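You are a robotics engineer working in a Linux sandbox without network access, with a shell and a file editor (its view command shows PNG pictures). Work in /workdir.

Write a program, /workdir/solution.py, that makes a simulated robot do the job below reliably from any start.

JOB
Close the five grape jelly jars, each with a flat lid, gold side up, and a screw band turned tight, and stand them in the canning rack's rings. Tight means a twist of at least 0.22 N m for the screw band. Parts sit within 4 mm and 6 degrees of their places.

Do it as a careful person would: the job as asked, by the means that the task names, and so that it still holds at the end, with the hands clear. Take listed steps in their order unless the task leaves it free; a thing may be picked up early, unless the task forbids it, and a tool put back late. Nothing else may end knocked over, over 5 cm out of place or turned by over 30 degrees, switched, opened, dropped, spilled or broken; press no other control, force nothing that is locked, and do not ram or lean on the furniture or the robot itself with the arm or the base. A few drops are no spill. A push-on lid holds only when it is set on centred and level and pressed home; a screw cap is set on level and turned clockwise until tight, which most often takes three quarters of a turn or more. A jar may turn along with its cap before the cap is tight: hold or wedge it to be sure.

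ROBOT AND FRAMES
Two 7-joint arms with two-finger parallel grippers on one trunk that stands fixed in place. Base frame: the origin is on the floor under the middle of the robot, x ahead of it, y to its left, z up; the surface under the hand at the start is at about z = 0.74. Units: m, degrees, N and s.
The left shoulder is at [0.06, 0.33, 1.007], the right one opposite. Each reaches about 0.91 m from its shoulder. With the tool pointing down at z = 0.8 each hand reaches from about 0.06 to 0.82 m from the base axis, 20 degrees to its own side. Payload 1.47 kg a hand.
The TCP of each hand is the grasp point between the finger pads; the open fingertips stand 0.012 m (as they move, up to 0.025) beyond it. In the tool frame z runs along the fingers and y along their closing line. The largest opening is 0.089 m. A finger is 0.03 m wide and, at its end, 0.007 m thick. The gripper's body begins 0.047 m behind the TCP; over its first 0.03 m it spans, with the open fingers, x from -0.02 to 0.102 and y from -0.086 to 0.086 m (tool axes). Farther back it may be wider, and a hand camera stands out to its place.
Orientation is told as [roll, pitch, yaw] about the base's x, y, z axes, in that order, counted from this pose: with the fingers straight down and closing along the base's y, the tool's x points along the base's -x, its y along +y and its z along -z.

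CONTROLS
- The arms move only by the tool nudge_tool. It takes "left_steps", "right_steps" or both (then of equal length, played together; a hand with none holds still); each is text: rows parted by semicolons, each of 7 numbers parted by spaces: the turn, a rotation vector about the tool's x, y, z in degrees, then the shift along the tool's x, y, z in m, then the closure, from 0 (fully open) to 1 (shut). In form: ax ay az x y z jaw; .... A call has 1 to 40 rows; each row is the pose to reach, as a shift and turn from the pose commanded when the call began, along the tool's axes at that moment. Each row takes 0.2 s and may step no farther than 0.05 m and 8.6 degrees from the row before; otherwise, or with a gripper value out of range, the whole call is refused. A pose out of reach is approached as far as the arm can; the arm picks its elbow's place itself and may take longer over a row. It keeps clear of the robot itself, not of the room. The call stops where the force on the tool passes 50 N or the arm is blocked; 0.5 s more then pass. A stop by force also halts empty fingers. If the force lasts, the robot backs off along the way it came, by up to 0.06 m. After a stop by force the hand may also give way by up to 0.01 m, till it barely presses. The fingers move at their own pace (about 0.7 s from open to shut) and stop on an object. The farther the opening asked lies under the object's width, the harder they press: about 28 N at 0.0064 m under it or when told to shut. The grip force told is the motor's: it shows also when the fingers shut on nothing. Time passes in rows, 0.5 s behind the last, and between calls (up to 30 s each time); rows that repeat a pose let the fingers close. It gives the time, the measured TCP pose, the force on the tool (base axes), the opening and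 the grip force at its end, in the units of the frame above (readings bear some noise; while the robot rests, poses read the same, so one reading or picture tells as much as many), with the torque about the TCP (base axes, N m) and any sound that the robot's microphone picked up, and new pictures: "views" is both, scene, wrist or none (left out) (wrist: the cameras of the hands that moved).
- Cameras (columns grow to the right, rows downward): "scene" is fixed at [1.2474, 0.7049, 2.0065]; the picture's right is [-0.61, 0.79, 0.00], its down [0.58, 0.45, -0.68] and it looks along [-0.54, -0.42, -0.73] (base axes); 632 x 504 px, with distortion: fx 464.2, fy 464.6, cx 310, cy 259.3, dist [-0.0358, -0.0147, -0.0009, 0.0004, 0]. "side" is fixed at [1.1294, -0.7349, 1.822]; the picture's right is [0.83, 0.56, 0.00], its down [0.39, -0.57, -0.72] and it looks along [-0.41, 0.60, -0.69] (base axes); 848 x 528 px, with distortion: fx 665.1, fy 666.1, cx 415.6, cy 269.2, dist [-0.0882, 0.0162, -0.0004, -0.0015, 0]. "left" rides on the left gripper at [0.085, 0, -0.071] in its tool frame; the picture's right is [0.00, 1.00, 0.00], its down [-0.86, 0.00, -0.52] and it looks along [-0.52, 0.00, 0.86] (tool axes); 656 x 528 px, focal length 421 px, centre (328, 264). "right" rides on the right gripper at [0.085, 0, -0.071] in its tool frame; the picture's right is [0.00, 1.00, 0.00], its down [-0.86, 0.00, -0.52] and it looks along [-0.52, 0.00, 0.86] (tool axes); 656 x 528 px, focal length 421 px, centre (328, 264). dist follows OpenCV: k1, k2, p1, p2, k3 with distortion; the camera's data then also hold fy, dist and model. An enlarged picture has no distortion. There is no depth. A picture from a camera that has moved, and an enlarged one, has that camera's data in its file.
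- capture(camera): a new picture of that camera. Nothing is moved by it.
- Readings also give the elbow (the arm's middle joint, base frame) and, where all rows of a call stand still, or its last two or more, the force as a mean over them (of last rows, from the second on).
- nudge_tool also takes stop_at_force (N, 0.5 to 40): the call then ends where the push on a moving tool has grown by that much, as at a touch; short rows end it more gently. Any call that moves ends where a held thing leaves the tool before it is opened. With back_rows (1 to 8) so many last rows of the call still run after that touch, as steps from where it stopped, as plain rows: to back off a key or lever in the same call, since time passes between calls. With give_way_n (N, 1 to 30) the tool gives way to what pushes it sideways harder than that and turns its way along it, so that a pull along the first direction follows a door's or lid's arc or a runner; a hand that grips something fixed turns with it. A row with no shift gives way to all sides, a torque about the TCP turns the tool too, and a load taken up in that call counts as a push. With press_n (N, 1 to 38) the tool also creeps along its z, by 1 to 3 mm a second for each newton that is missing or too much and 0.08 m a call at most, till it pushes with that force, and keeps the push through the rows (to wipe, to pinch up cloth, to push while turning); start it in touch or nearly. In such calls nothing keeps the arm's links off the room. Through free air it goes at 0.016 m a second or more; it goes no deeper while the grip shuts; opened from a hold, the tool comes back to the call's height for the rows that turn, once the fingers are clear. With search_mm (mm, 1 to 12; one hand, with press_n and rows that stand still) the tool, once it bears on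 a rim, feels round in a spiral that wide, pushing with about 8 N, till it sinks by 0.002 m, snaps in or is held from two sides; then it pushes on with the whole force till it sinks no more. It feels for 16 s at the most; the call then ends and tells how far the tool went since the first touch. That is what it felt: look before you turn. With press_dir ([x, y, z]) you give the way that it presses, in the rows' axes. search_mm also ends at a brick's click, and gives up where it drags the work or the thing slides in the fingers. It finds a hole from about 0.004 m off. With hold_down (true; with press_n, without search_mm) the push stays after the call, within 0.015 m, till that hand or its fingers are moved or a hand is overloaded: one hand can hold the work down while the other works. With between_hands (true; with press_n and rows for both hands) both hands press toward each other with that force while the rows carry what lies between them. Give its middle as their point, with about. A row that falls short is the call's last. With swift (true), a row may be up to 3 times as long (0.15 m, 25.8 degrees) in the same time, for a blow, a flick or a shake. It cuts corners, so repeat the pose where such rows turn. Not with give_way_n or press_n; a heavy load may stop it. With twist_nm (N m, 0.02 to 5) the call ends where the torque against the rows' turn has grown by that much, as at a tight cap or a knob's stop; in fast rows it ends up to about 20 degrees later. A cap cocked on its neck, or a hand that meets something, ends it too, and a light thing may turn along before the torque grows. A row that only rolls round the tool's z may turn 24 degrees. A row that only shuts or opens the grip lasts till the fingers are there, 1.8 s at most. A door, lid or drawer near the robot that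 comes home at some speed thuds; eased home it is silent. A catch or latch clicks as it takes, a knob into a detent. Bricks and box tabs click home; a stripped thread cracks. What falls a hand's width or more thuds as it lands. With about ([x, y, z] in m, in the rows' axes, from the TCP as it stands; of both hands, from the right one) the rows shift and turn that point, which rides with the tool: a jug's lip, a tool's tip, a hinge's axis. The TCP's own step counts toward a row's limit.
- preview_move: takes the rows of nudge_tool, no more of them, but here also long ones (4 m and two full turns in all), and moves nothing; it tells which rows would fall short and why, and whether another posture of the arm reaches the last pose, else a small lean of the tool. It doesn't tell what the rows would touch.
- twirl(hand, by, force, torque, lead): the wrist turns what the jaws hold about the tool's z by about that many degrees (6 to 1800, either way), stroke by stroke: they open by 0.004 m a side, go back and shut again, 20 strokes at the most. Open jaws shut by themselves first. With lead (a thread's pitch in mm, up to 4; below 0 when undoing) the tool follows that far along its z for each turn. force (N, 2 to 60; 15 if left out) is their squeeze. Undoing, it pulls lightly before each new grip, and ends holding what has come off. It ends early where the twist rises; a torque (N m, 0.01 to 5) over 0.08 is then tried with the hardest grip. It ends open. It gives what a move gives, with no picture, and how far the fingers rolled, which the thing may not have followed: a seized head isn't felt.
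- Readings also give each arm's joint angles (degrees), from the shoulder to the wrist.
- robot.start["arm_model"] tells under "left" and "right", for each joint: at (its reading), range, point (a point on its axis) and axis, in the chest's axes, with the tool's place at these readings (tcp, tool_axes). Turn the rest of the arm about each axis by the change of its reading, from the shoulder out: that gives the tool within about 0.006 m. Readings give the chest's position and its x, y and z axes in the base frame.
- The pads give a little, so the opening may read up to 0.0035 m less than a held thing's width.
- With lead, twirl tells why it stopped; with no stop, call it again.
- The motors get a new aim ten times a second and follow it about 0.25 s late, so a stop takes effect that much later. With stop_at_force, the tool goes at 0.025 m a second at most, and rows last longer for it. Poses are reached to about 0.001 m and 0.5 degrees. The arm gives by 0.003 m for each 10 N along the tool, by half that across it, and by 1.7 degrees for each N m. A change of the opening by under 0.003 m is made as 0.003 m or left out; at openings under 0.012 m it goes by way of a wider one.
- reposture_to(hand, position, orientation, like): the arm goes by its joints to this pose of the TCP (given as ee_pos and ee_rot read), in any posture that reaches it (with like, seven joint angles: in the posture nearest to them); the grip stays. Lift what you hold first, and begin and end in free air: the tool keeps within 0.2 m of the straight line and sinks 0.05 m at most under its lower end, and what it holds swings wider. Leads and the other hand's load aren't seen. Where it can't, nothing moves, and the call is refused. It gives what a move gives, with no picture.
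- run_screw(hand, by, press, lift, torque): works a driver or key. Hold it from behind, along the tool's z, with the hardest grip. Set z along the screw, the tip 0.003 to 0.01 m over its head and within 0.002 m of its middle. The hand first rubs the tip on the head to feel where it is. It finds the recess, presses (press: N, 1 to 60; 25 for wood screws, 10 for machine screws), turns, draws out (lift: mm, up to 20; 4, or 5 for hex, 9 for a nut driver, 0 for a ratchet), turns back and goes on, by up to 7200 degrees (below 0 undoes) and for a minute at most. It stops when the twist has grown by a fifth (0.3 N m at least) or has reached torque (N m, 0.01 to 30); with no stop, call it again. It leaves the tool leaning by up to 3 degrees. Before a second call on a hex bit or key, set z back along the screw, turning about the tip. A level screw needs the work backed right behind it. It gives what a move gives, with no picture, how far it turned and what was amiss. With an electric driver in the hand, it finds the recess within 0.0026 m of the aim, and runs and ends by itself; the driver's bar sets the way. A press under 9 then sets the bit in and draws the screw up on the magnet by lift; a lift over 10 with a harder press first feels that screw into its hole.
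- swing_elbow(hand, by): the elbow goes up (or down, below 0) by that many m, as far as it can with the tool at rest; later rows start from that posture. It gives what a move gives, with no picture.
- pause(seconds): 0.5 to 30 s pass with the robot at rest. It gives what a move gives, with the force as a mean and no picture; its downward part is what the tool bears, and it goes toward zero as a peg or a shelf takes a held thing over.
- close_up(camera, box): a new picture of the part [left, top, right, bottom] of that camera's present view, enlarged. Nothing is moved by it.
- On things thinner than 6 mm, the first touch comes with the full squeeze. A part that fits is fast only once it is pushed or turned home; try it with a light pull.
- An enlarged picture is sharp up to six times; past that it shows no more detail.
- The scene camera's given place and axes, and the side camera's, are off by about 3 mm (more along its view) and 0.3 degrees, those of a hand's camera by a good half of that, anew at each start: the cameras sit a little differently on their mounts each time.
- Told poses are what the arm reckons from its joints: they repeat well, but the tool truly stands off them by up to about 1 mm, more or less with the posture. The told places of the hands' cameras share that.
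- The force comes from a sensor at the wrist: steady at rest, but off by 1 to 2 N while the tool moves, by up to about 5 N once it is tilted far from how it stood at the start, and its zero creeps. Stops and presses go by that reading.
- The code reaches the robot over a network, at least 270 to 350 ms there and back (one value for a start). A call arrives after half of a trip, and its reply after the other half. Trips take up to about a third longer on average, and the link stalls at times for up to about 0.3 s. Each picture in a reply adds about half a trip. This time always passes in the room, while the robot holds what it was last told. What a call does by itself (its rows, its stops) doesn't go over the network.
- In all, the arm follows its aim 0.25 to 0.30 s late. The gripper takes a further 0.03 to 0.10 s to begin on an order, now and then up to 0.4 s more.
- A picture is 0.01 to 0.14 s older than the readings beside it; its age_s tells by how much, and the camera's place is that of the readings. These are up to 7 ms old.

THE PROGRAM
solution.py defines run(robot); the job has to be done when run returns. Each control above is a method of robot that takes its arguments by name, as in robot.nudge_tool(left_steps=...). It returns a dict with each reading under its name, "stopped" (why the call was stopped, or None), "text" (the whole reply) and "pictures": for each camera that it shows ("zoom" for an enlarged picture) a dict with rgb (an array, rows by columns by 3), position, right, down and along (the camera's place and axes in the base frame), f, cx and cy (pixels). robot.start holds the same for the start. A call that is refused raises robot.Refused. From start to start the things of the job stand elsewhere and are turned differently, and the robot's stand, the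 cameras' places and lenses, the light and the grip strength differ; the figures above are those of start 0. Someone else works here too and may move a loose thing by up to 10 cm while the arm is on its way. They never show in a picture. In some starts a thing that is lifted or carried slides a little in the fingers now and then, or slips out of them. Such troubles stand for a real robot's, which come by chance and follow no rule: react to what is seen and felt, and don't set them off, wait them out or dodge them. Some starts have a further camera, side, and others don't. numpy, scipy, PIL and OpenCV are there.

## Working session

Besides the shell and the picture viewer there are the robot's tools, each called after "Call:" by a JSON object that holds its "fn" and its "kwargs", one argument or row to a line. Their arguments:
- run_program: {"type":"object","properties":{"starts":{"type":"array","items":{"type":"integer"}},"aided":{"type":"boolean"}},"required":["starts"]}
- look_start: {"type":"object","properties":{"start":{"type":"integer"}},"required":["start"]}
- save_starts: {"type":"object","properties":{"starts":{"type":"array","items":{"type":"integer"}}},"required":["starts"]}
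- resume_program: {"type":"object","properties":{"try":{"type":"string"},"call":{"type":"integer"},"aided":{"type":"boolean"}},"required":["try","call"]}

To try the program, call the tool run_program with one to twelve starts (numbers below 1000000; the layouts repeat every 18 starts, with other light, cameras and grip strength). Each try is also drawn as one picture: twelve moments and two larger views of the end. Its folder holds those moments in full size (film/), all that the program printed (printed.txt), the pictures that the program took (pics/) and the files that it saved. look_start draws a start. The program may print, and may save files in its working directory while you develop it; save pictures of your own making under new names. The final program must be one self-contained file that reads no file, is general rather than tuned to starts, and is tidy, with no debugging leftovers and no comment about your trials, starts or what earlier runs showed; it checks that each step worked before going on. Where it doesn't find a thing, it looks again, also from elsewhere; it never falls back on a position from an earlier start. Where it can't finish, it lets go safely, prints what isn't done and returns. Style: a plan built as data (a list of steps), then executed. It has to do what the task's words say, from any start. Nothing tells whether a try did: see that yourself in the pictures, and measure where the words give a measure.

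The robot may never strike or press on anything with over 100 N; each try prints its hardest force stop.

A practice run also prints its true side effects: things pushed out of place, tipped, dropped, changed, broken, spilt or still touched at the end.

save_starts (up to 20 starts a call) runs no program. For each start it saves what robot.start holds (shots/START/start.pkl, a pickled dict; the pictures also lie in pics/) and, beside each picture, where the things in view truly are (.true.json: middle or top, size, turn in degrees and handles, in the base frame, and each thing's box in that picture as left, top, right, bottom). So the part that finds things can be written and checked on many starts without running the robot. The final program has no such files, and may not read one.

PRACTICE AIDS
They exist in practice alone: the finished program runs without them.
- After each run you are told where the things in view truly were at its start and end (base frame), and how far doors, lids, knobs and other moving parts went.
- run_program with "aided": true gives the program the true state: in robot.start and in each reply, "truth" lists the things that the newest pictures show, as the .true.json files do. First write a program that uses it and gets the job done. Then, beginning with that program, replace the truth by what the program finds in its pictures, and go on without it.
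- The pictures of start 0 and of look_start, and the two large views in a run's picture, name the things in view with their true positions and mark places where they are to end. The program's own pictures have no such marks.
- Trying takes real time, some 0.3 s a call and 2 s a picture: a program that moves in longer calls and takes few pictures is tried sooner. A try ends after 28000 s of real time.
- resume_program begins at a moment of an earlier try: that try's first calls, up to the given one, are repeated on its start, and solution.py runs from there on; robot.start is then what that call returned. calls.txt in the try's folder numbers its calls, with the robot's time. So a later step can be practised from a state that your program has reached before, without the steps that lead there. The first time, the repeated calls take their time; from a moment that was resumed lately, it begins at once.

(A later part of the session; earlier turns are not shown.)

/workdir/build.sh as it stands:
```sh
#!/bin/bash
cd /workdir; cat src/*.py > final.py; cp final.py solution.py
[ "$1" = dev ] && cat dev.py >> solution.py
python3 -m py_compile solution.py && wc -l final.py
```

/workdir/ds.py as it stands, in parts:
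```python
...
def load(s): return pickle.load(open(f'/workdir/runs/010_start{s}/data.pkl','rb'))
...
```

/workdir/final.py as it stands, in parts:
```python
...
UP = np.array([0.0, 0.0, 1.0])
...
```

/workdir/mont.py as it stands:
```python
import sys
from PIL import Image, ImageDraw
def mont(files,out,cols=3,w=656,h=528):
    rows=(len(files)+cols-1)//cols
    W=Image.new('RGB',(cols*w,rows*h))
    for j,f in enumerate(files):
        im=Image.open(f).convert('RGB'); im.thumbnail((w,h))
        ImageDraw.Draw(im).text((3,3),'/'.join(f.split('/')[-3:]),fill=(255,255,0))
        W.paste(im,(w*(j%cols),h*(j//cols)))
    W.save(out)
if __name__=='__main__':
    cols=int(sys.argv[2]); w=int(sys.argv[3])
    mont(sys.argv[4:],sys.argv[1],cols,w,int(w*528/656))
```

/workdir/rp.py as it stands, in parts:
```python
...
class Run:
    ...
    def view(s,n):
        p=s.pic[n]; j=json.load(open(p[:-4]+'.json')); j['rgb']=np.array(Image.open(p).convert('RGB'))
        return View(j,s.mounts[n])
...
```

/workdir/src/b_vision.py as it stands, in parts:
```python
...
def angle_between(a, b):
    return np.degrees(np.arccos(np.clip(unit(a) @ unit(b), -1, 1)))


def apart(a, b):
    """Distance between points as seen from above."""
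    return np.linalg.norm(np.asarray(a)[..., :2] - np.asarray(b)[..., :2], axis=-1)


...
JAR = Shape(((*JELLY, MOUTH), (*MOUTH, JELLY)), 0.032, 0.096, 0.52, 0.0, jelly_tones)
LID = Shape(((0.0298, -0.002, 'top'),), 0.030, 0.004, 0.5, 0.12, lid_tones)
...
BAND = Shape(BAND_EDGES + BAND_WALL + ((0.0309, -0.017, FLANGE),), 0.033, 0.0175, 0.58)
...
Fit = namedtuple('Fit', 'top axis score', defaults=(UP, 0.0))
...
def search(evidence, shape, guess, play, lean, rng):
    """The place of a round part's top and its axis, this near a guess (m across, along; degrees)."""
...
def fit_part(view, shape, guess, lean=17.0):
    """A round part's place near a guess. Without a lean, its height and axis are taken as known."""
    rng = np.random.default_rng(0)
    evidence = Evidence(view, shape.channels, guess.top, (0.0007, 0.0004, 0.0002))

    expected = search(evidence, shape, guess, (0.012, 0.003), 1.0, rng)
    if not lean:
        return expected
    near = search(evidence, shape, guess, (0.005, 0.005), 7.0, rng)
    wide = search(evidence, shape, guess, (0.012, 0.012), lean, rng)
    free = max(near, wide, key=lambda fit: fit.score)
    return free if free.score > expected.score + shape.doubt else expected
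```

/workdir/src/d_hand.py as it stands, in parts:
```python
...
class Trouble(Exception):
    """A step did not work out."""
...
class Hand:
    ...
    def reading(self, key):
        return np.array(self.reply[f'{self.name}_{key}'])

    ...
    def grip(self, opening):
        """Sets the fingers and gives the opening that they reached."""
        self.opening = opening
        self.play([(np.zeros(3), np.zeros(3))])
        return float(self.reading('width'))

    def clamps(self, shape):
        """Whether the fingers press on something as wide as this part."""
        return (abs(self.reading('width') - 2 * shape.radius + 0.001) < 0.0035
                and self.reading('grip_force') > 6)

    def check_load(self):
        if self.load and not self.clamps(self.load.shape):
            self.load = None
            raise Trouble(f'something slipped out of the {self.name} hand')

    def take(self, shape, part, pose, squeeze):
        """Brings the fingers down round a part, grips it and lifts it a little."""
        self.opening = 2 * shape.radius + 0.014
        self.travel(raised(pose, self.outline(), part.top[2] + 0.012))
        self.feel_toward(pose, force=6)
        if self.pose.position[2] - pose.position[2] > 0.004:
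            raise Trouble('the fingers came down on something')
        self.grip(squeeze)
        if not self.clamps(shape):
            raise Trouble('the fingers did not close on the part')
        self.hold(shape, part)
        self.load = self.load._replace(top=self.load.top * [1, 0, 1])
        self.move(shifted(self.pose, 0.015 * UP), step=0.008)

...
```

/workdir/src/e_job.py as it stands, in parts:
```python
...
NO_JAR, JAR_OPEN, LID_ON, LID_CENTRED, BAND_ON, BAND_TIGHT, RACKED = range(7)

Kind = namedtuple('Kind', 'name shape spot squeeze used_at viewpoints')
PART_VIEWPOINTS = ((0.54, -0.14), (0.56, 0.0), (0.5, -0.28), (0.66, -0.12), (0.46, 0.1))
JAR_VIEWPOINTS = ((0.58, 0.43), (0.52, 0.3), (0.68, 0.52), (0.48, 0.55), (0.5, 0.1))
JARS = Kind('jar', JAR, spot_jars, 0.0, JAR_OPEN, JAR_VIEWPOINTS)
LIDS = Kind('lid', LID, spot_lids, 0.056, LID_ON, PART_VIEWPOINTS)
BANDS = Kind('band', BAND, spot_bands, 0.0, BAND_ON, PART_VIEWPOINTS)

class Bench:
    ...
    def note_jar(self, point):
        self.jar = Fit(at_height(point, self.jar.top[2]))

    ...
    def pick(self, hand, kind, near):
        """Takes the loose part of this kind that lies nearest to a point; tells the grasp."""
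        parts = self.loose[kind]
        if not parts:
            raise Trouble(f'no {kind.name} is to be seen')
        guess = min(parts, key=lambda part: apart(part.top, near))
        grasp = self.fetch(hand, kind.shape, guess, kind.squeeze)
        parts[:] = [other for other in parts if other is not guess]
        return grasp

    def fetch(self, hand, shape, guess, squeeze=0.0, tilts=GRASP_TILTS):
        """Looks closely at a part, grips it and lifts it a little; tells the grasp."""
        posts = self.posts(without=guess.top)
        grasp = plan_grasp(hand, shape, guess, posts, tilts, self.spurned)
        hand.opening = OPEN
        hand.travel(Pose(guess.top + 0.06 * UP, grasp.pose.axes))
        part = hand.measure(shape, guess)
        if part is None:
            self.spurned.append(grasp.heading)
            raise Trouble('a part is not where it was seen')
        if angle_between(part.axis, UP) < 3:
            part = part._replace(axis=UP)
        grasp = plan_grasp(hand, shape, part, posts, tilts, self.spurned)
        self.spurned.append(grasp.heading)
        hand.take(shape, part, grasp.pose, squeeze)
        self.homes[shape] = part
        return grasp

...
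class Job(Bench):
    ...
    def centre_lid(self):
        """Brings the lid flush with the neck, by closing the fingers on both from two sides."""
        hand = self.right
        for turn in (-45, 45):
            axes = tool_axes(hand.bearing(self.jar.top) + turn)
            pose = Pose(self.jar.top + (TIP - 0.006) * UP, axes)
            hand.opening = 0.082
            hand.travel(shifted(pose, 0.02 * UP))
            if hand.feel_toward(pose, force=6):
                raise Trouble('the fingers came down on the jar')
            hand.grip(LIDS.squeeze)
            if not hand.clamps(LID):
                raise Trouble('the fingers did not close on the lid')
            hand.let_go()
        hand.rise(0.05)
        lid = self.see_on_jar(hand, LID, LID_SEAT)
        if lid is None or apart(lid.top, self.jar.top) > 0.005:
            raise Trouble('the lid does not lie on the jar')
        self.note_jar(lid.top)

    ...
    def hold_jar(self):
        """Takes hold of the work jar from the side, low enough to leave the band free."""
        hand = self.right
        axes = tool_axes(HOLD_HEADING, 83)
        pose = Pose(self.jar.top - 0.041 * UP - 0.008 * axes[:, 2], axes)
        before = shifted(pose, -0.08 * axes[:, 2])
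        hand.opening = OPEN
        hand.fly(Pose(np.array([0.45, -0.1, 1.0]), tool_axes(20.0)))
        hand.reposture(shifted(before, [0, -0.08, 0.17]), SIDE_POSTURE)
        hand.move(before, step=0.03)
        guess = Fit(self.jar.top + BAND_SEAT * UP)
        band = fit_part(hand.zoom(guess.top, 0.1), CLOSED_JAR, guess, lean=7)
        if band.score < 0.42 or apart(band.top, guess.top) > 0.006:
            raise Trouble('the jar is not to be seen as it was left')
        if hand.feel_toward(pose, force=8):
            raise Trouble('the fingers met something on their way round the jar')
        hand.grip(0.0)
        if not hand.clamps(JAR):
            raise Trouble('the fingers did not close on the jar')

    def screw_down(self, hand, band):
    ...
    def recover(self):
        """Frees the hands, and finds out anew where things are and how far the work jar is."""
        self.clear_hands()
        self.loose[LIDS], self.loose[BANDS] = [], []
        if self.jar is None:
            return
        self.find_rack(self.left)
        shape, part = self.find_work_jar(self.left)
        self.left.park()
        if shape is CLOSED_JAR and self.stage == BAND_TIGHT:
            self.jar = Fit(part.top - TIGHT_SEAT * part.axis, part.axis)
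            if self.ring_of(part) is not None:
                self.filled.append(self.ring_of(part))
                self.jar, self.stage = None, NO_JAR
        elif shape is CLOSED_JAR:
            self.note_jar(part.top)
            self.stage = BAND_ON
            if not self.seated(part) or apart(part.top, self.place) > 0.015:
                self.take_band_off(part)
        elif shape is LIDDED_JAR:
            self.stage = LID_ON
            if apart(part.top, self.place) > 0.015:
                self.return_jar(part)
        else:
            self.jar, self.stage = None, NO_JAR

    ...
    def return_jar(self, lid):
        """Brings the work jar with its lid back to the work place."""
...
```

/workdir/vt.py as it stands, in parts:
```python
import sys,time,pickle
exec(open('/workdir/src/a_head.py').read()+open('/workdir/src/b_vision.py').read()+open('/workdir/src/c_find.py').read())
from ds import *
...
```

```bash
cd /workdir && sed -n 62,72p runs/018_start13/log.txt | cut -c1-260; sed -n 196,222p runs/018_start13/log.txt | cut -c1-260;  sed -n 242,300p runs/018_start13/log.txt | cut -c1-260
```

```text
== lay a lid on jar 1 call 55 real 152 in calls 130
56 repos r 1  t 140.6 [0.5394,-0.1407,1.1701] [0.1,30.9,180.0] [1.0,0.5,0.8] tz -0.02 w 0.0889 0.1 [1,-14,22,109,-8,56,27] r2 
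   survey 57 ('lid', [(669, -135), (749, -90), (669, -46), (749, -1), (669, 44)]) ('band', [(517, -183), (586, -91), (506, -46), (587, -1), (530, 105)])
58 nudge r 17  t 146.8 [0.6699,0.0456,0.821] [0.1,10.2,-118.4] [0.0,-0.5,0.3] tz 0.02 w 0.0889 0.0 [17,55,23,65,-16,55,-24] r6 
   fit 59 lid [0.6699 0.0441 0.7593] tilt 0.9 score 0.79 moved [ 0.9  0.1 -0.7] ERR [-0.1 -0.9 -0.7] 0
60 nudge r 3  t 149.4 [0.6707,0.044,0.7939] [0.0,10.0,-118.4] [-0.2,-0.5,0.0] tz 0.02 w 0.0741 0.0 [17,57,22,65,-16,52,-24] r2 
61 nudge r 5 {'stop_at_force': 6} t 151.4 [0.6692,0.0442,0.7733] [-0.1,10.0,-118.3] [0.2,-0.4,0.2] tz 0.03 w 0.0741 0.2 [17,59,22,66,-17,50,-24] r2 
62 nudge r 1  t 152.7 [0.6693,0.0443,0.7744] [0.0,10.0,-118.3] [-0.1,-0.4,0.1] tz 0.03 w 0.0589 5.0 [17,59,22,66,-17,50,-24] r2 
!!!! TROUBLE 62 the fingers did not close on the part
== RECOVER call 62 stage 1
63 nudge l 1  t 154.2 [0.4201,0.4302,1.0199] [0.0,10.1,180.0] [-0.6,0.0,-0.1] tz 0.0 w 0.0889 0.1 [-3,-29,-12,137,-4,61,-12] r5 
== lay a lid on jar 1 call 180 real 574 in calls 536
181 nudge r 1  t 388.9 [0.4199,-0.4295,1.0203] [0.0,9.8,-180.0] [0.3,-0.1,0.1] tz 0.02 w 0.0889 0.0 [-4,-29,-11,137,-3,62,-13] r2 
182 repos r 1  t 391.6 [0.5398,-0.1414,1.1693] [0.0,30.9,179.8] [1.1,0.6,0.5] tz -0.03 w 0.0889 0.0 [0,-15,23,109,-7,56,26] r4 
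   survey 183 ('lid', [(669, -135), (749, -91), (669, -46), (749, -1), (670, 43)]) ('band', [(518, -183), (586, -91), (507, -47), (587, -1), (530, 105)])
184 nudge r 16  t 397.5 [0.6704,0.0444,0.8218] [0.0,10.2,-148.4] [0.3,-0.4,0.3] tz 0.03 w 0.0889 0.0 [17,54,23,68,-23,53,11] r7 
   fit 185 lid [0.6704 0.0439 0.7595] tilt 0.3 score 0.77 moved [ 0.4  0.9 -0.5] ERR [-0.6 -1.1 -0.5] 0
186 nudge r 16  t 402.7 [0.6705,0.0442,0.7933] [0.1,9.8,-88.3] [0.1,-0.6,0.3] tz 0.02 w 0.0737 0.1 [11,65,36,56,-27,62,-52] r7 
187 nudge r 5 {'stop_at_force': 6} t 404.6 [0.6705,0.0441,0.7745] [-0.3,10.2,-88.9] [-0.1,-0.9,0.1] tz 0.01 w 0.0737 0.1 [11,66,36,56,-27,60,-52] r2 
188 nudge r 1  t 406.0 [0.6704,0.0441,0.7746] [-0.3,10.2,-88.9] [-0.3,-1.0,0.3] tz 0.01 w 0.0597 6.7 [11,66,36,56,-27,60,-52] r4 
189 nudge r 3  t 407.5 [0.67,0.0441,0.7901] [-0.3,10.2,-88.9] [-0.1,-0.9,0.0] tz 0.01 w 0.0597 5.8 [11,65,36,56,-26,62,-52] r5 
!!!! TROUBLE 189 something slipped out of the right hand
== RECOVER call 189 stage 1
190 nudge l 1  t 409.7 [0.4199,0.4302,1.0199] [0.0,10.0,-179.8] [-0.2,0.2,0.6] tz -0.01 w 0.0889 0.1 [-3,-29,-12,137,-4,61,-12] r5 
191 repos l 1  t 410.9 [0.42,0.4301,1.0199] [0.0,10.0,-179.8] [-0.2,0.3,0.5] tz -0.01 w 0.0889 0.1 [-3,-29,-12,137,-4,61,-12] r3 
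192 nudge r 1  t 412.2 [0.6699,0.0443,0.7901] [-0.3,10.2,-88.9] [0.0,-0.9,0.0] tz 0.01 w 0.0737 0.0 [11,65,36,56,-26,62,-52] r3 
193 nudge r 10  t 415.3 [0.6675,0.0435,0.969] [-0.2,10.1,-88.8] [-0.1,-1.2,0.3] tz 0.0 w 0.0737 0.1 [22,63,30,24,-18,90,-57] r4 
194 repos r 1  t 418.6 [0.4199,-0.4302,1.0197] [0.3,10.0,180.0] [0.3,-0.1,0.0] tz 0.02 w 0.0737 0.1 [-4,-29,-11,137,-4,61,-13] r4 
195 repos l 1  t 420.7 [0.6733,0.2355,0.9902] [-0.3,31.0,179.8] [-0.1,0.5,0.1] tz -0.05 w 0.0889 0.1 [-26,12,38,113,-26,29,28] r3 
   rack 196 [0.7325 0.2354 0.7394] 81.3 score 0.77 moved [-0.1 -0.3  0. ] ERR [-0.5  0.4 -0.6] 0.3
197 nudge l 9  t 424.4 [0.486,0.1999,0.9107] [0.3,10.1,163.2] [0.1,0.0,0.4] tz -0.01 w 0.0889 0.1 [-26,-10,43,137,10,40,-8] r4 
   fit 198 band [0.4944 0.2011 0.8361] tilt 35.3 score 0.37 moved [  7.9   0.8 -10.4] ERR [-39.8  88.5  76.2] 8
   fit 198 lid [0.4916 0.1956 0.8269] tilt 24.4 score 0.5 moved [  5.2  -4.6 -11.1] ERR [-177.7  151.4   67.1] 0
   fit 198 jar [0.4865 0.2004 0.8349] tilt 0.6 score 0.71 moved [ 0.1  0.1 -1.1] ERR [-0.7 -0.  -1.1] 0
199 nudge l 4  t 428.8 [0.4858,0.1999,0.9704] [0.2,10.1,163.3] [-0.1,0.4,0.5] tz -0.01 w 0.0889 0.0 [-27,-16,42,132,14,51,-11] r4 
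200 repos l 1  t 431.0 [0.4197,0.4295,1.0195] [0.0,9.9,179.9] [-0.2,0.1,0.2] tz 0.0 w 0.0889 0.0 [-3,-29,-12,137,-4,61,-12] r3 
   recovered stage 0 None
== bring jar 1 to the work place call 200 real 644 in calls 602
== lay a lid on jar 1 call 223 real 705 in calls 662
224 nudge r 1  t 473.4 [0.4202,-0.4301,1.0206] [-0.1,10.2,-180.0] [0.2,-0.1,-0.1] tz 0.01 w 0.0889 0.0 [-4,-29,-11,137,-3,61,-13] r2 
225 repos r 1  t 475.4 [0.5401,-0.1394,1.1704] [0.2,30.9,-179.8] [1.0,0.3,0.6] tz 0.0 w 0.0889 0.0 [-1,-14,24,109,-8,56,26] r2 
   survey 226 ('lid', [(669, -135), (749, -91), (669, -46), (749, -1), (668, 44)]) ('band', [(517, -183), (588, -92), (506, -46), (587, -1), (530, 105)])
227 nudge r 17  t 480.8 [0.6689,0.0436,0.8202] [0.0,10.1,-118.5] [0.1,-0.6,0.0] tz 0.03 w 0.0889 0.0 [16,55,24,66,-17,54,-24] r7 
   fit 228 lid [0.6692 0.0439 0.7592] tilt 0.9 score 0.79 moved [ 1.2 -0.1 -0.8] ERR [ 0.2 -1.1 -0.8] 0
229 nudge r 3  t 483.4 [0.6691,0.0448,0.7944] [0.0,10.2,-118.4] [0.0,-0.7,0.3] tz 0.04 w 0.0737 0.2 [16,57,23,66,-18,52,-24] r3 
230 nudge r 6 {'stop_at_force': 6} t 485.6 [0.6694,0.0433,0.7744] [0.0,9.7,-118.4] [-0.2,-0.7,0.2] tz 0.03 w 0.0737 0.1 [16,59,23,66,-18,51,-24] r3 
231 nudge r 1  t 487.0 [0.6695,0.0435,0.7739] [0.0,9.7,-118.5] [0.1,-0.6,0.1] tz 0.03 w 0.0589 6.4 [16,59,23,66,-18,51,-24] r3 
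232 nudge r 3  t 488.5 [0.6695,0.0438,0.7887] [0.0,9.8,-118.4] [0.0,-0.7,-0.1] tz 0.02 w 0.0589 6.1 [16,58,23,65,-18,52,-24] r4 
233 nudge r 17  t 492.9 [0.4935,0.1408,0.902] [0.0,9.8,-84.0] [-0.2,-0.7,0.1] tz 0.01 w 0.0589 6.0 [16,38,39,86,-18,58,-40] r10 
!!!! TROUBLE 233 something slipped out of the right hand
== RECOVER call 233 stage 1
234 nudge l 1  t 495.1 [0.4196,0.4298,1.0197] [0.1,10.2,-180.0] [-0.3,0.2,0.3] tz -0.02 w 0.0889 0.2 [-3,-29,-12,138,-4,61,-12] r5 
235 repos l 1  t 496.2 [0.4196,0.4298,1.0197] [0.1,10.2,-180.0] [-0.3,0.0,0.5] tz 0.0 w 0.0889 0.1 [-3,-29,-12,138,-4,61,-12] r3 
236 nudge r 1  t 497.5 [0.4936,0.1405,0.902] [0.0,9.8,-84.1] [-0.1,-0.8,0.1] tz 0.01 w 0.0733 0.0 [16,38,39,86,-18,58,-40] r3 {'heard': 'thud'}
237 nudge r 5  t 499.4 [0.4928,0.1406,0.9702] [0.0,9.8,-84.0] [-0.3,-1.0,0.0] tz 0.02 w 0.0733 0.0 [16,34,40,79,-16,67,-41] r3 
238 repos r 1  t 501.8 [0.4195,-0.4306,1.0203] [-0.2,10.2,179.7] [0.2,-0.2,0.0] tz 0.02 w 0.0733 0.0 [-3,-29,-12,137,-4,61,-12] r4 
239 repos l 1  t 504.1 [0.6731,0.2351,0.99] [-0.2,31.0,179.9] [-0.7,0.6,0.1] tz -0.06 w 0.0889 0.1 [-27,12,38,113,-26,29,28] r4 
   rack 240 [0.7325 0.2355 0.7393] 81.6 score 0.78 moved [-0.   0.1 -0.1] ERR [-0.5  0.5 -0.7] 0.6
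241 nudge l 9  t 507.7 [0.4862,0.2003,0.9112] [0.2,10.1,163.0] [-0.1,0.4,0.7] tz -0.01 w 0.0889 0.1 [-27,-10,43,137,11,40,-8] r5 
   fit 242 band [0.4895 0.2004 0.8418] tilt 9.7 score 0.37 moved [ 2.9  0.  -4.7] ERR [-39.5  90.4  80.4] 8
   fit 242 lid [0.4924 0.1961 0.8268] tilt 24.3 score 0.5 moved [  5.7  -4.2 -11.2] ERR [ 55.  107.8  83. ] 0
   fit 242 jar [0.4867 0.2004 0.8349] tilt 0.6 score 0.72 moved [ 0.   0.  -1.1] ERR [-0.5 -0.1 -1.1] 0
243 nudge l 4  t 512.2 [0.4859,0.2006,0.97] [0.2,10.1,163.0] [-0.4,0.4,0.5] tz -0.01 w 0.0889 0.0 [-28,-16,42,132,15,51,-11] r4 
244 repos l 1  t 514.4 [0.4199,0.43,1.0198] [0.1,10.1,-180.0] [-0.3,0.4,0.4] tz -0.01 w 0.0889 0.0 [-3,-29,-12,137,-4,61,-12] r2 
   recovered stage 0 None
== bring jar 1 to the work place call 244 real 779 in calls 731
245 repos l 1  t 516.1 [0.5805,0.4299,1.1701] [0.1,30.7,-179.9] [-0.1,0.8,0.2] tz -0.08 w 0.0889 0.1 [-3,-12,-9,108,6,54,-14] r2 
247 repos l 1  t 518.5 [0.5193,0.3001,1.17] [0.1,31.0,-179.9] [-0.4,0.5,0.1] tz -0.05 w 0.0889 0.1 [3,-26,1,120,-2,54,5] r3 
249 repos l 1  t 521.4 [0.6803,0.521,1.1703] [-0.1,31.0,179.9] [-0.7,0.4,0.5] tz -0.05 w 0.0889 0.1 [-28,13,9,79,9,59,-22] r3 
251 repos l 1  t 523.9 [0.4794,0.5497,1.1696] [0.0,31.3,-179.9] [-0.6,0.8,0.3] tz -0.06 w 0.0889 0.0 [1,-24,-28,115,4,58,-29] r3 
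253 repos l 1  t 527.1 [0.4997,0.0994,1.1698] [-0.2,30.9,180.0] [-0.8,0.1,0.2] tz -0.03 w 0.0889 0.0 [-3,-19,31,111,-6,58,31] r5 
   survey 254 ('jar', [(689, 462), (603, 528), (727, 589), (543, 620), (488, 198)])
255 nudge l 11  t 531.0 [0.4889,0.1983,0.9038] [0.3,0.4,162.8] [-0.1,0.3,0.8] tz -0.01 w 0.0889 0.0 [-2,0,19,128,0,52,0] r3 
   fit 256 jar [0.4864 0.2004 0.8348] tilt 0.4 score 0.7 moved [-1.6  2.4 -9.2] ERR [-0.9  0.2 -1.2] 0
257 nudge l 3  t 533.5 [0.4862,0.2003,0.8666] [-0.2,-0.2,162.8] [0.0,0.3,0.9] tz 0.0 w 0.0779 0.1 [-1,4,18,130,-2,46,1] r3 
258 nudge l 14 {'stop_at_force': 6} t 537.3 [0.4862,0.1997,0.8051] [-0.2,-0.2,163.4] [-0.1,0.5,0.9] tz 0.01 w 0.0779 0.0 [0,12,17,133,-6,36,5] r4 
259 nudge l 1  t 539.5 [0.4864,0.2,0.8051] [-0.2,-0.2,163.4] [0.2,0.0,0.9] tz -0.01 w 0.0623 21.6 [0,12,17,133,-6,36,5] r3 
260 nudge l 3  t 541.0 [0.4864,0.2004,0.8202] [0.0,0.0,163.4] [0.0,0.0,-2.8] tz -0.01 w 0.0623 22.1 [-1,9,18,133,-5,38,4] r3 
261 nudge l 4  t 542.7 [0.4861,0.2005,0.8207] [-0.2,-0.4,162.9] [-0.1,0.3,-3.1] tz 0.0 w 0.0623 21.4 [-1,9,18,133,-5,39,4] r3 
262 nudge l 18 {'stop_at_force': 3.0} t 546.5 [0.4866,0.1998,0.8052] [-0.2,-0.3,162.9] [0.0,0.2,-2.2] tz -0.01 w 0.0623 21.4 [0,12,17,133,-6,36,4] r7 {'stopped': 'stopped in row 14 (left hand): the force on the tool changed by as much as was asked; the command
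263 nudge l 1  t 547.8 [0.4867,0.1998,0.8053] [-0.2,-0.3,162.9] [0.0,0.4,0.7] tz -0.01 w 0.076 0.1 [0,12,17,133,-6,36,4] r2 
264 nudge l 5  t 549.8 [0.4859,0.1995,0.8851] [-0.2,-0.1,163.3] [-0.3,0.2,0.6] tz -0.01 w 0.076 0.1 [-1,2,18,129,-1,49,1] r2 
   fit 265 jar [0.4867 0.1999 0.835 ] tilt 0.2 score 0.68 moved [ 0.7 -0.1 -1. ] ERR [-0.4 -0.3 -1. ] 0
266 nudge l 6  t 552.8 [0.486,0.1997,0.9696] [-0.2,-0.1,163.3] [-0.4,0.4,0.3] tz 0.0 w 0.076 0.3 [-1,-5,18,122,1,63,-1] r3 
267 repos l 1  t 554.7 [0.4198,0.4302,1.0203] [-0.2,10.0,179.8] [-0.1,0.2,0.4] tz -0.02 w 0.076 0.1 [-3,-29,-12,137,-4,61,-13] r2 
== lay a lid on jar 1 call 267 real 837 in calls 788
268 nudge r 1  t 556.1 [0.4202,-0.4303,1.0205] [0.0,10.1,180.0] [0.1,0.1,-0.1] tz 0.01 w 0.0889 0.1 [-3,-29,-12,137,-4,61,-12] r2 
269 repos r 1  t 558.8 [0.5399,-0.1415,1.1692] [0.3,31.0,-179.8] [1.0,0.5,0.3] tz -0.01 w 0.0889 0.0 [1,-14,22,109,-8,56,26] r2 
271 repos r 1  t 561.6 [0.5594,-0.001,1.1696] [-0.1,31.1,179.8] [0.9,0.9,0.8] tz -0.04 w 0.0889 0.0 [36,6,4,87,-22,64,46] r3 
   survey 272 ('lid', [(669, -135), (749, -91), (669, -46), (749, -1), (442, 87)]) ('band', [(518, -183), (586, -91), (506, -46), (587, -1), (530, 106)])
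273 nudge r 16  t 567.6 [0.442,0.0866,0.8202] [0.0,0.0,-152.4] [-0.4,-0.2,0.1] tz 0.01 w 0.0889 0.0 [37,29,12,104,-8,48,25] r5 
   fit 274 lid [0.4391 0.0885 0.748 ] tilt 1.8 score 0.51 moved [ -2.9   1.5 -12. ] ERR [ 2.1 -0.5  4. ] 0
275 nudge r 4  t 570.4 [0.4393,0.0892,0.7801] [0.1,-0.1,-152.0] [-0.3,-0.3,-0.1] tz 0.02 w 0.0741 0.0 [38,33,11,105,-9,43,26] r2 
276 nudge r 5 {'stop_at_force': 6} t 572.4 [0.4383,0.0893,0.7653] [0.2,-0.1,-152.0] [-1.1,-0.1,1.1] tz 0.0 w 0.0741 0.2 [38,34,11,105,-9,41,26] r7 {'stopped': 'stopped in row 5 (right hand): the force on the tool changed by as much as was asked; the commanded 
!!!! TROUBLE 276 the fingers came down on something
277 nudge l 1  t 573.8 [0.4198,0.4302,1.0203] [-0.1,10.1,179.8] [-0.1,0.4,0.4] tz -0.03 w 0.0889 0.1 [-3,-29,-12,137,-4,61,-13] r10 
278 repos l 1  t 575.0 [0.4198,0.4302,1.0203] [-0.1,10.1,179.8] [0.0,0.4,0.2] tz -0.02 w 0.0889 0.1 [-3,-29,-12,137,-4,61,-13] r10 
```

```bash
cd /workdir && ls shots | tr '\n' ' '; python3 - <<'E'
import json,glob
for s in range(18):
    f=glob.glob(f'/workdir/shots/{s}/pics/*scene.true.json')
    if not f: continue
    T=json.load(open(f[0]))
    if isinstance(T,dict): T=T.get('things',T)
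    print(s,[ (t['name'][:14],round(t['centre'][2],3),t['tilt']) for t in T if t['tilt']>1.0 or t['name'].split()[0] not in ('jar','flat','screw','grape','jelly')][:12])
E
```

```text
0 1 10 11 12 13 14 15 16 17 2 3 4 5 6 7 8 9 0 [('canning rack', 0.771, 0)]
1 [('canning rack', 0.771, 0)]
2 [('canning rack', 0.771, 0)]
3 [('canning rack', 0.771, 0)]
4 [('canning rack', 0.771, 0), ('grape jelly ja', 0.793, 13)]
5 [('canning rack', 0.771, 0)]
6 [('canning rack', 0.771, 0), ('grape jelly ja', 0.793, 15)]
7 [('canning rack', 0.771, 0), ('grape jelly ja', 0.793, 13)]
8 [('canning rack', 0.771, 0)]
9 [('canning rack', 0.771, 0), ('screw band', 0.755, 11)]
10 [('canning rack', 0.771, 0)]
11 [('canning rack', 0.771, 0)]
12 [('canning rack', 0.771, 0)]
13 [('canning rack', 0.771, 0), ('screw band', 0.753, 8), ('screw band', 0.755, 11)]
14 [('canning rack', 0.771, 0)]
15 [('canning rack', 0.771, 0), ('grape jelly ja', 0.793, 13)]
16 [('canning rack', 0.771, 0)]
17 [('canning rack', 0.771, 0), ('grape jelly ja', 0.793, 12), ('screw band', 0.754, 9), ('screw band', 0.755, 10)]
```

```bash
cd /workdir && ls runs/018_start13/pics | tail -5; python3 mont.py v/a.png 2 656 runs/018_start13/fit_0274.jpg $(ls runs/018_start13/pics/*right.png | tail -1); cat start0/pics/000_scene.true.json 2>/dev/null | head -c 600; python3 - <<'E'
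import json
T=json.load(open('/workdir/shots/13/pics/000_scene.true.json'))
for t in (T if isinstance(T,list) else T['things']): print(t['name'],t['centre'],t.get('size'),t['tilt'])
E
```

```text
316_right.png
319_zoom.json
319_zoom.png
327_scene.json
327_scene.png
canning rack [0.733, 0.235, 0.771] [0.249, 0.226, 0.062] 0
grape jelly jar [0.54, 0.62, 0.796] [0.064, 0.064, 0.096] 0
flat lid [0.67, 0.045, 0.758] [0.06, 0.06, 0.004] 0
grape jelly jar [0.524, 0.439, 0.796] [0.064, 0.064, 0.096] 0
flat lid [0.67, -0.045, 0.758] [0.06, 0.06, 0.004] 0
grape jelly jar [0.603, 0.528, 0.796] [0.064, 0.064, 0.096] 0
flat lid [0.67, -0.135, 0.758] [0.06, 0.06, 0.004] 0
grape jelly jar [0.727, 0.588, 0.796] [0.064, 0.064, 0.096] 0
flat lid [0.751, 0.0, 0.758] [0.06, 0.06, 0.004] 0
grape jelly jar [0.689, 0.462, 0.796] [0.064, 0.064, 0.096] 0
flat lid [0.751, -0.09, 0.758] [0.06, 0.06, 0.004] 0
screw band [0.53, 0.11, 0.753] [0.066, 0.066, 0.018] 8
screw band [0.508, -0.045, 0.757] [0.066, 0.066, 0.018] 0
screw band [0.517, -0.183, 0.755] [0.066, 0.066, 0.018] 11
screw band [0.588, 0.0, 0.757] [0.066, 0.066, 0.018] 0
screw band [0.588, -0.09, 0.757] [0.066, 0.066, 0.018] 0
```

View /workdir/v/a.png

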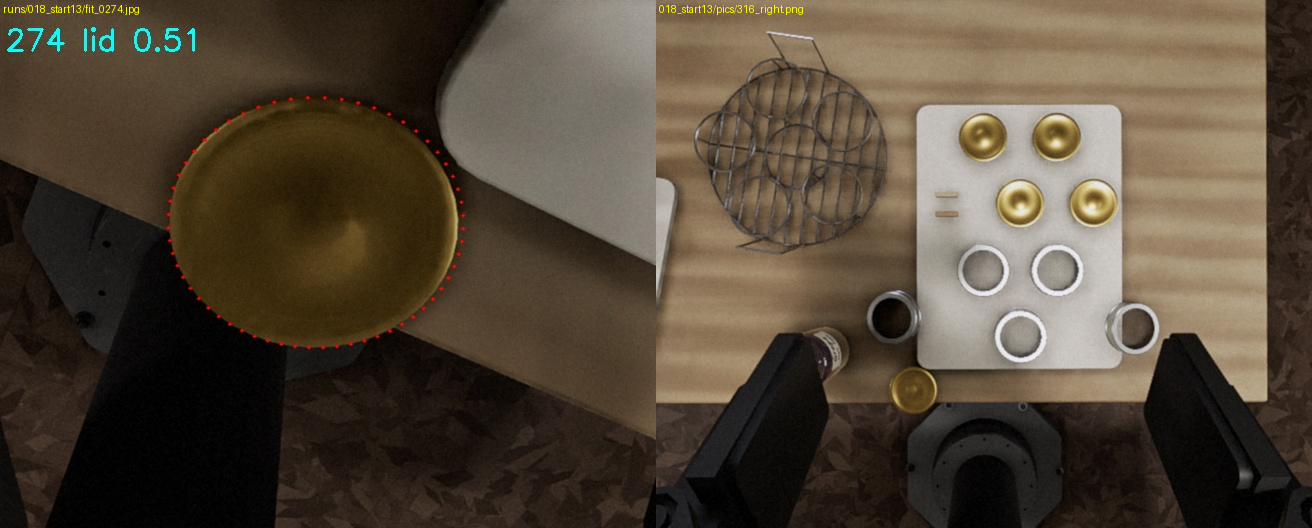

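```bash
cd /workdir && python3 - <<'E'
import re
def sub(f,a,b,n=1):
    s=open(f).read(); assert s.count(a)>=1,(f,a); 
    if n==1: assert s.count(a)==1,(f,a,s.count(a))
    open(f,'w').write(s.replace(a,b))
sub('src/b_vision.py',"wide = search(evidence, shape, guess, (0.012, 0.012), lean, rng)","wide = search(evidence, shape, guess, (0.012, 0.018), lean, rng)")
sub('src/d_hand.py','''    def clamps(self, shape):
        """Whether the fingers press on something as wide as this part."""
        return (abs(self.reading('width') - 2 * shape.radius + 0.001) < 0.0035
                and self.reading('grip_force') > 6)
''','''    def clamps(self, shape):
        """Whether the fingers press on something as wide as this part."""
        return (abs(self.reading('width') - 2 * shape.radius + 0.001) < 0.0035
                and self.reading('grip_force') > 2.5)

    def close_on(self, shape):
        """Grips a part, a thin lid with no more than a moderate force."""
        for opening in (0.056, 0.0525, 0.049) if shape is LID else (0.0,):
            self.grip(opening)
            if self.reading('grip_force') > 10:
                break
        if not self.clamps(shape):
            raise Trouble(f'the {self.name} fingers did not close on their part')
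''')
sub('src/d_hand.py','''    def take(self, shape, part, pose, squeeze):''','''    def take(self, shape, part, pose):''')
sub('src/d_hand.py','''        self.grip(squeeze)
        if not self.clamps(shape):
            raise Trouble('the fingers did not close on the part')
''','''        self.close_on(shape)
''')
sub('src/e_job.py',"'name shape spot squeeze used_at viewpoints'","'name shape spot used_at viewpoints'")
sub('src/e_job.py',"spot_jars, 0.0, ","spot_jars, ")
sub('src/e_job.py',"spot_lids, 0.056, ","spot_lids, ")
sub('src/e_job.py',"spot_bands, 0.0, ","spot_bands, ")
sub('src/e_job.py',"self.fetch(hand, kind.shape, guess, kind.squeeze)","self.fetch(hand, kind.shape, guess)")
sub('src/e_job.py',"guess, squeeze=0.0, tilts","guess, tilts")
sub('src/e_job.py',"hand.take(shape, part, grasp.pose, squeeze)","hand.take(shape, part, grasp.pose)")
sub('src/e_job.py','''            hand.grip(LIDS.squeeze)
            if not hand.clamps(LID):
                raise Trouble('the fingers did not close on the lid')
''','''            hand.close_on(LID)
''')
sub('src/e_job.py','''        hand.grip(0.0)
        if not hand.clamps(JAR):
            raise Trouble('the fingers did not close on the jar')
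''','''        hand.close_on(JAR)
''')
sub('src/e_job.py','''            hand.grip(0.0)
            if not hand.clamps(BAND):
                raise Trouble('the fingers did not close on the band')
''','''            hand.close_on(BAND)
''')
sub('src/e_job.py','''            self.stage = LID_ON
            if apart(part.top, self.place) > 0.015:
                self.return_jar(part)''','''            self.note_jar(part.top)
            self.stage = LID_ON
            if apart(part.top, self.place) > 0.015:
                self.return_jar(part)''')
E
./build.sh dev
cat > t30.py <<'E'
from rp import *
for pre in ('018_start13','018_start9','018_start6'):
    r=Run(pre); out=[]
    for f in r.fits:
        if f['kind']!='fit' or f['name']!='lid' or f['err'] is None: continue
        if np.abs(f['err']).max()>20: continue
        v=r.view(f['n']); g=fit_part(v,LID,Fit(f['guess']))
        e=f['err']+(g.top-f['top'])*1e3
        if np.abs(e).max()>1.6 or np.abs(f['err']).max()>1.6: print(pre,f['n'],'old',f['err'],f['score'],'new',e.round(1),round(g.score,2),round(angle_between(g.axis,UP),1))
        out.append(e)
    print(pre,len(out),np.abs(out).max(axis=0))
E
time python3 t30.py
```

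```text
1418 final.py
018_start13 274 old [ 2.1 -0.5  4. ] 0.51 new [ 0.4 -0.7  0.7] 0.77 0.8
018_start13 6 [0.6574411  1.19428892 0.84581585]
018_start9 20 [0.54504267 0.6804437  0.57341318]
018_start6 197 old [ 0.3 -0.8 -3. ] 0.57 new [ 0.2 -0.3 -0.3] 0.66 0.7
018_start6 314 old [1.2 0.9 0.5] 0.68 new [ 1.3  0.4 -1.7] 0.63 1.2
018_start6 331 old [0.2 0.1 0.1] 0.64 new [ 0.3 -0.4 -2.5] 0.56 1.3
018_start6 20 [1.28369218 0.98899972 2.47511288]
real	0m22.026s
user	0m21.582s
sys	0m0.576s
```

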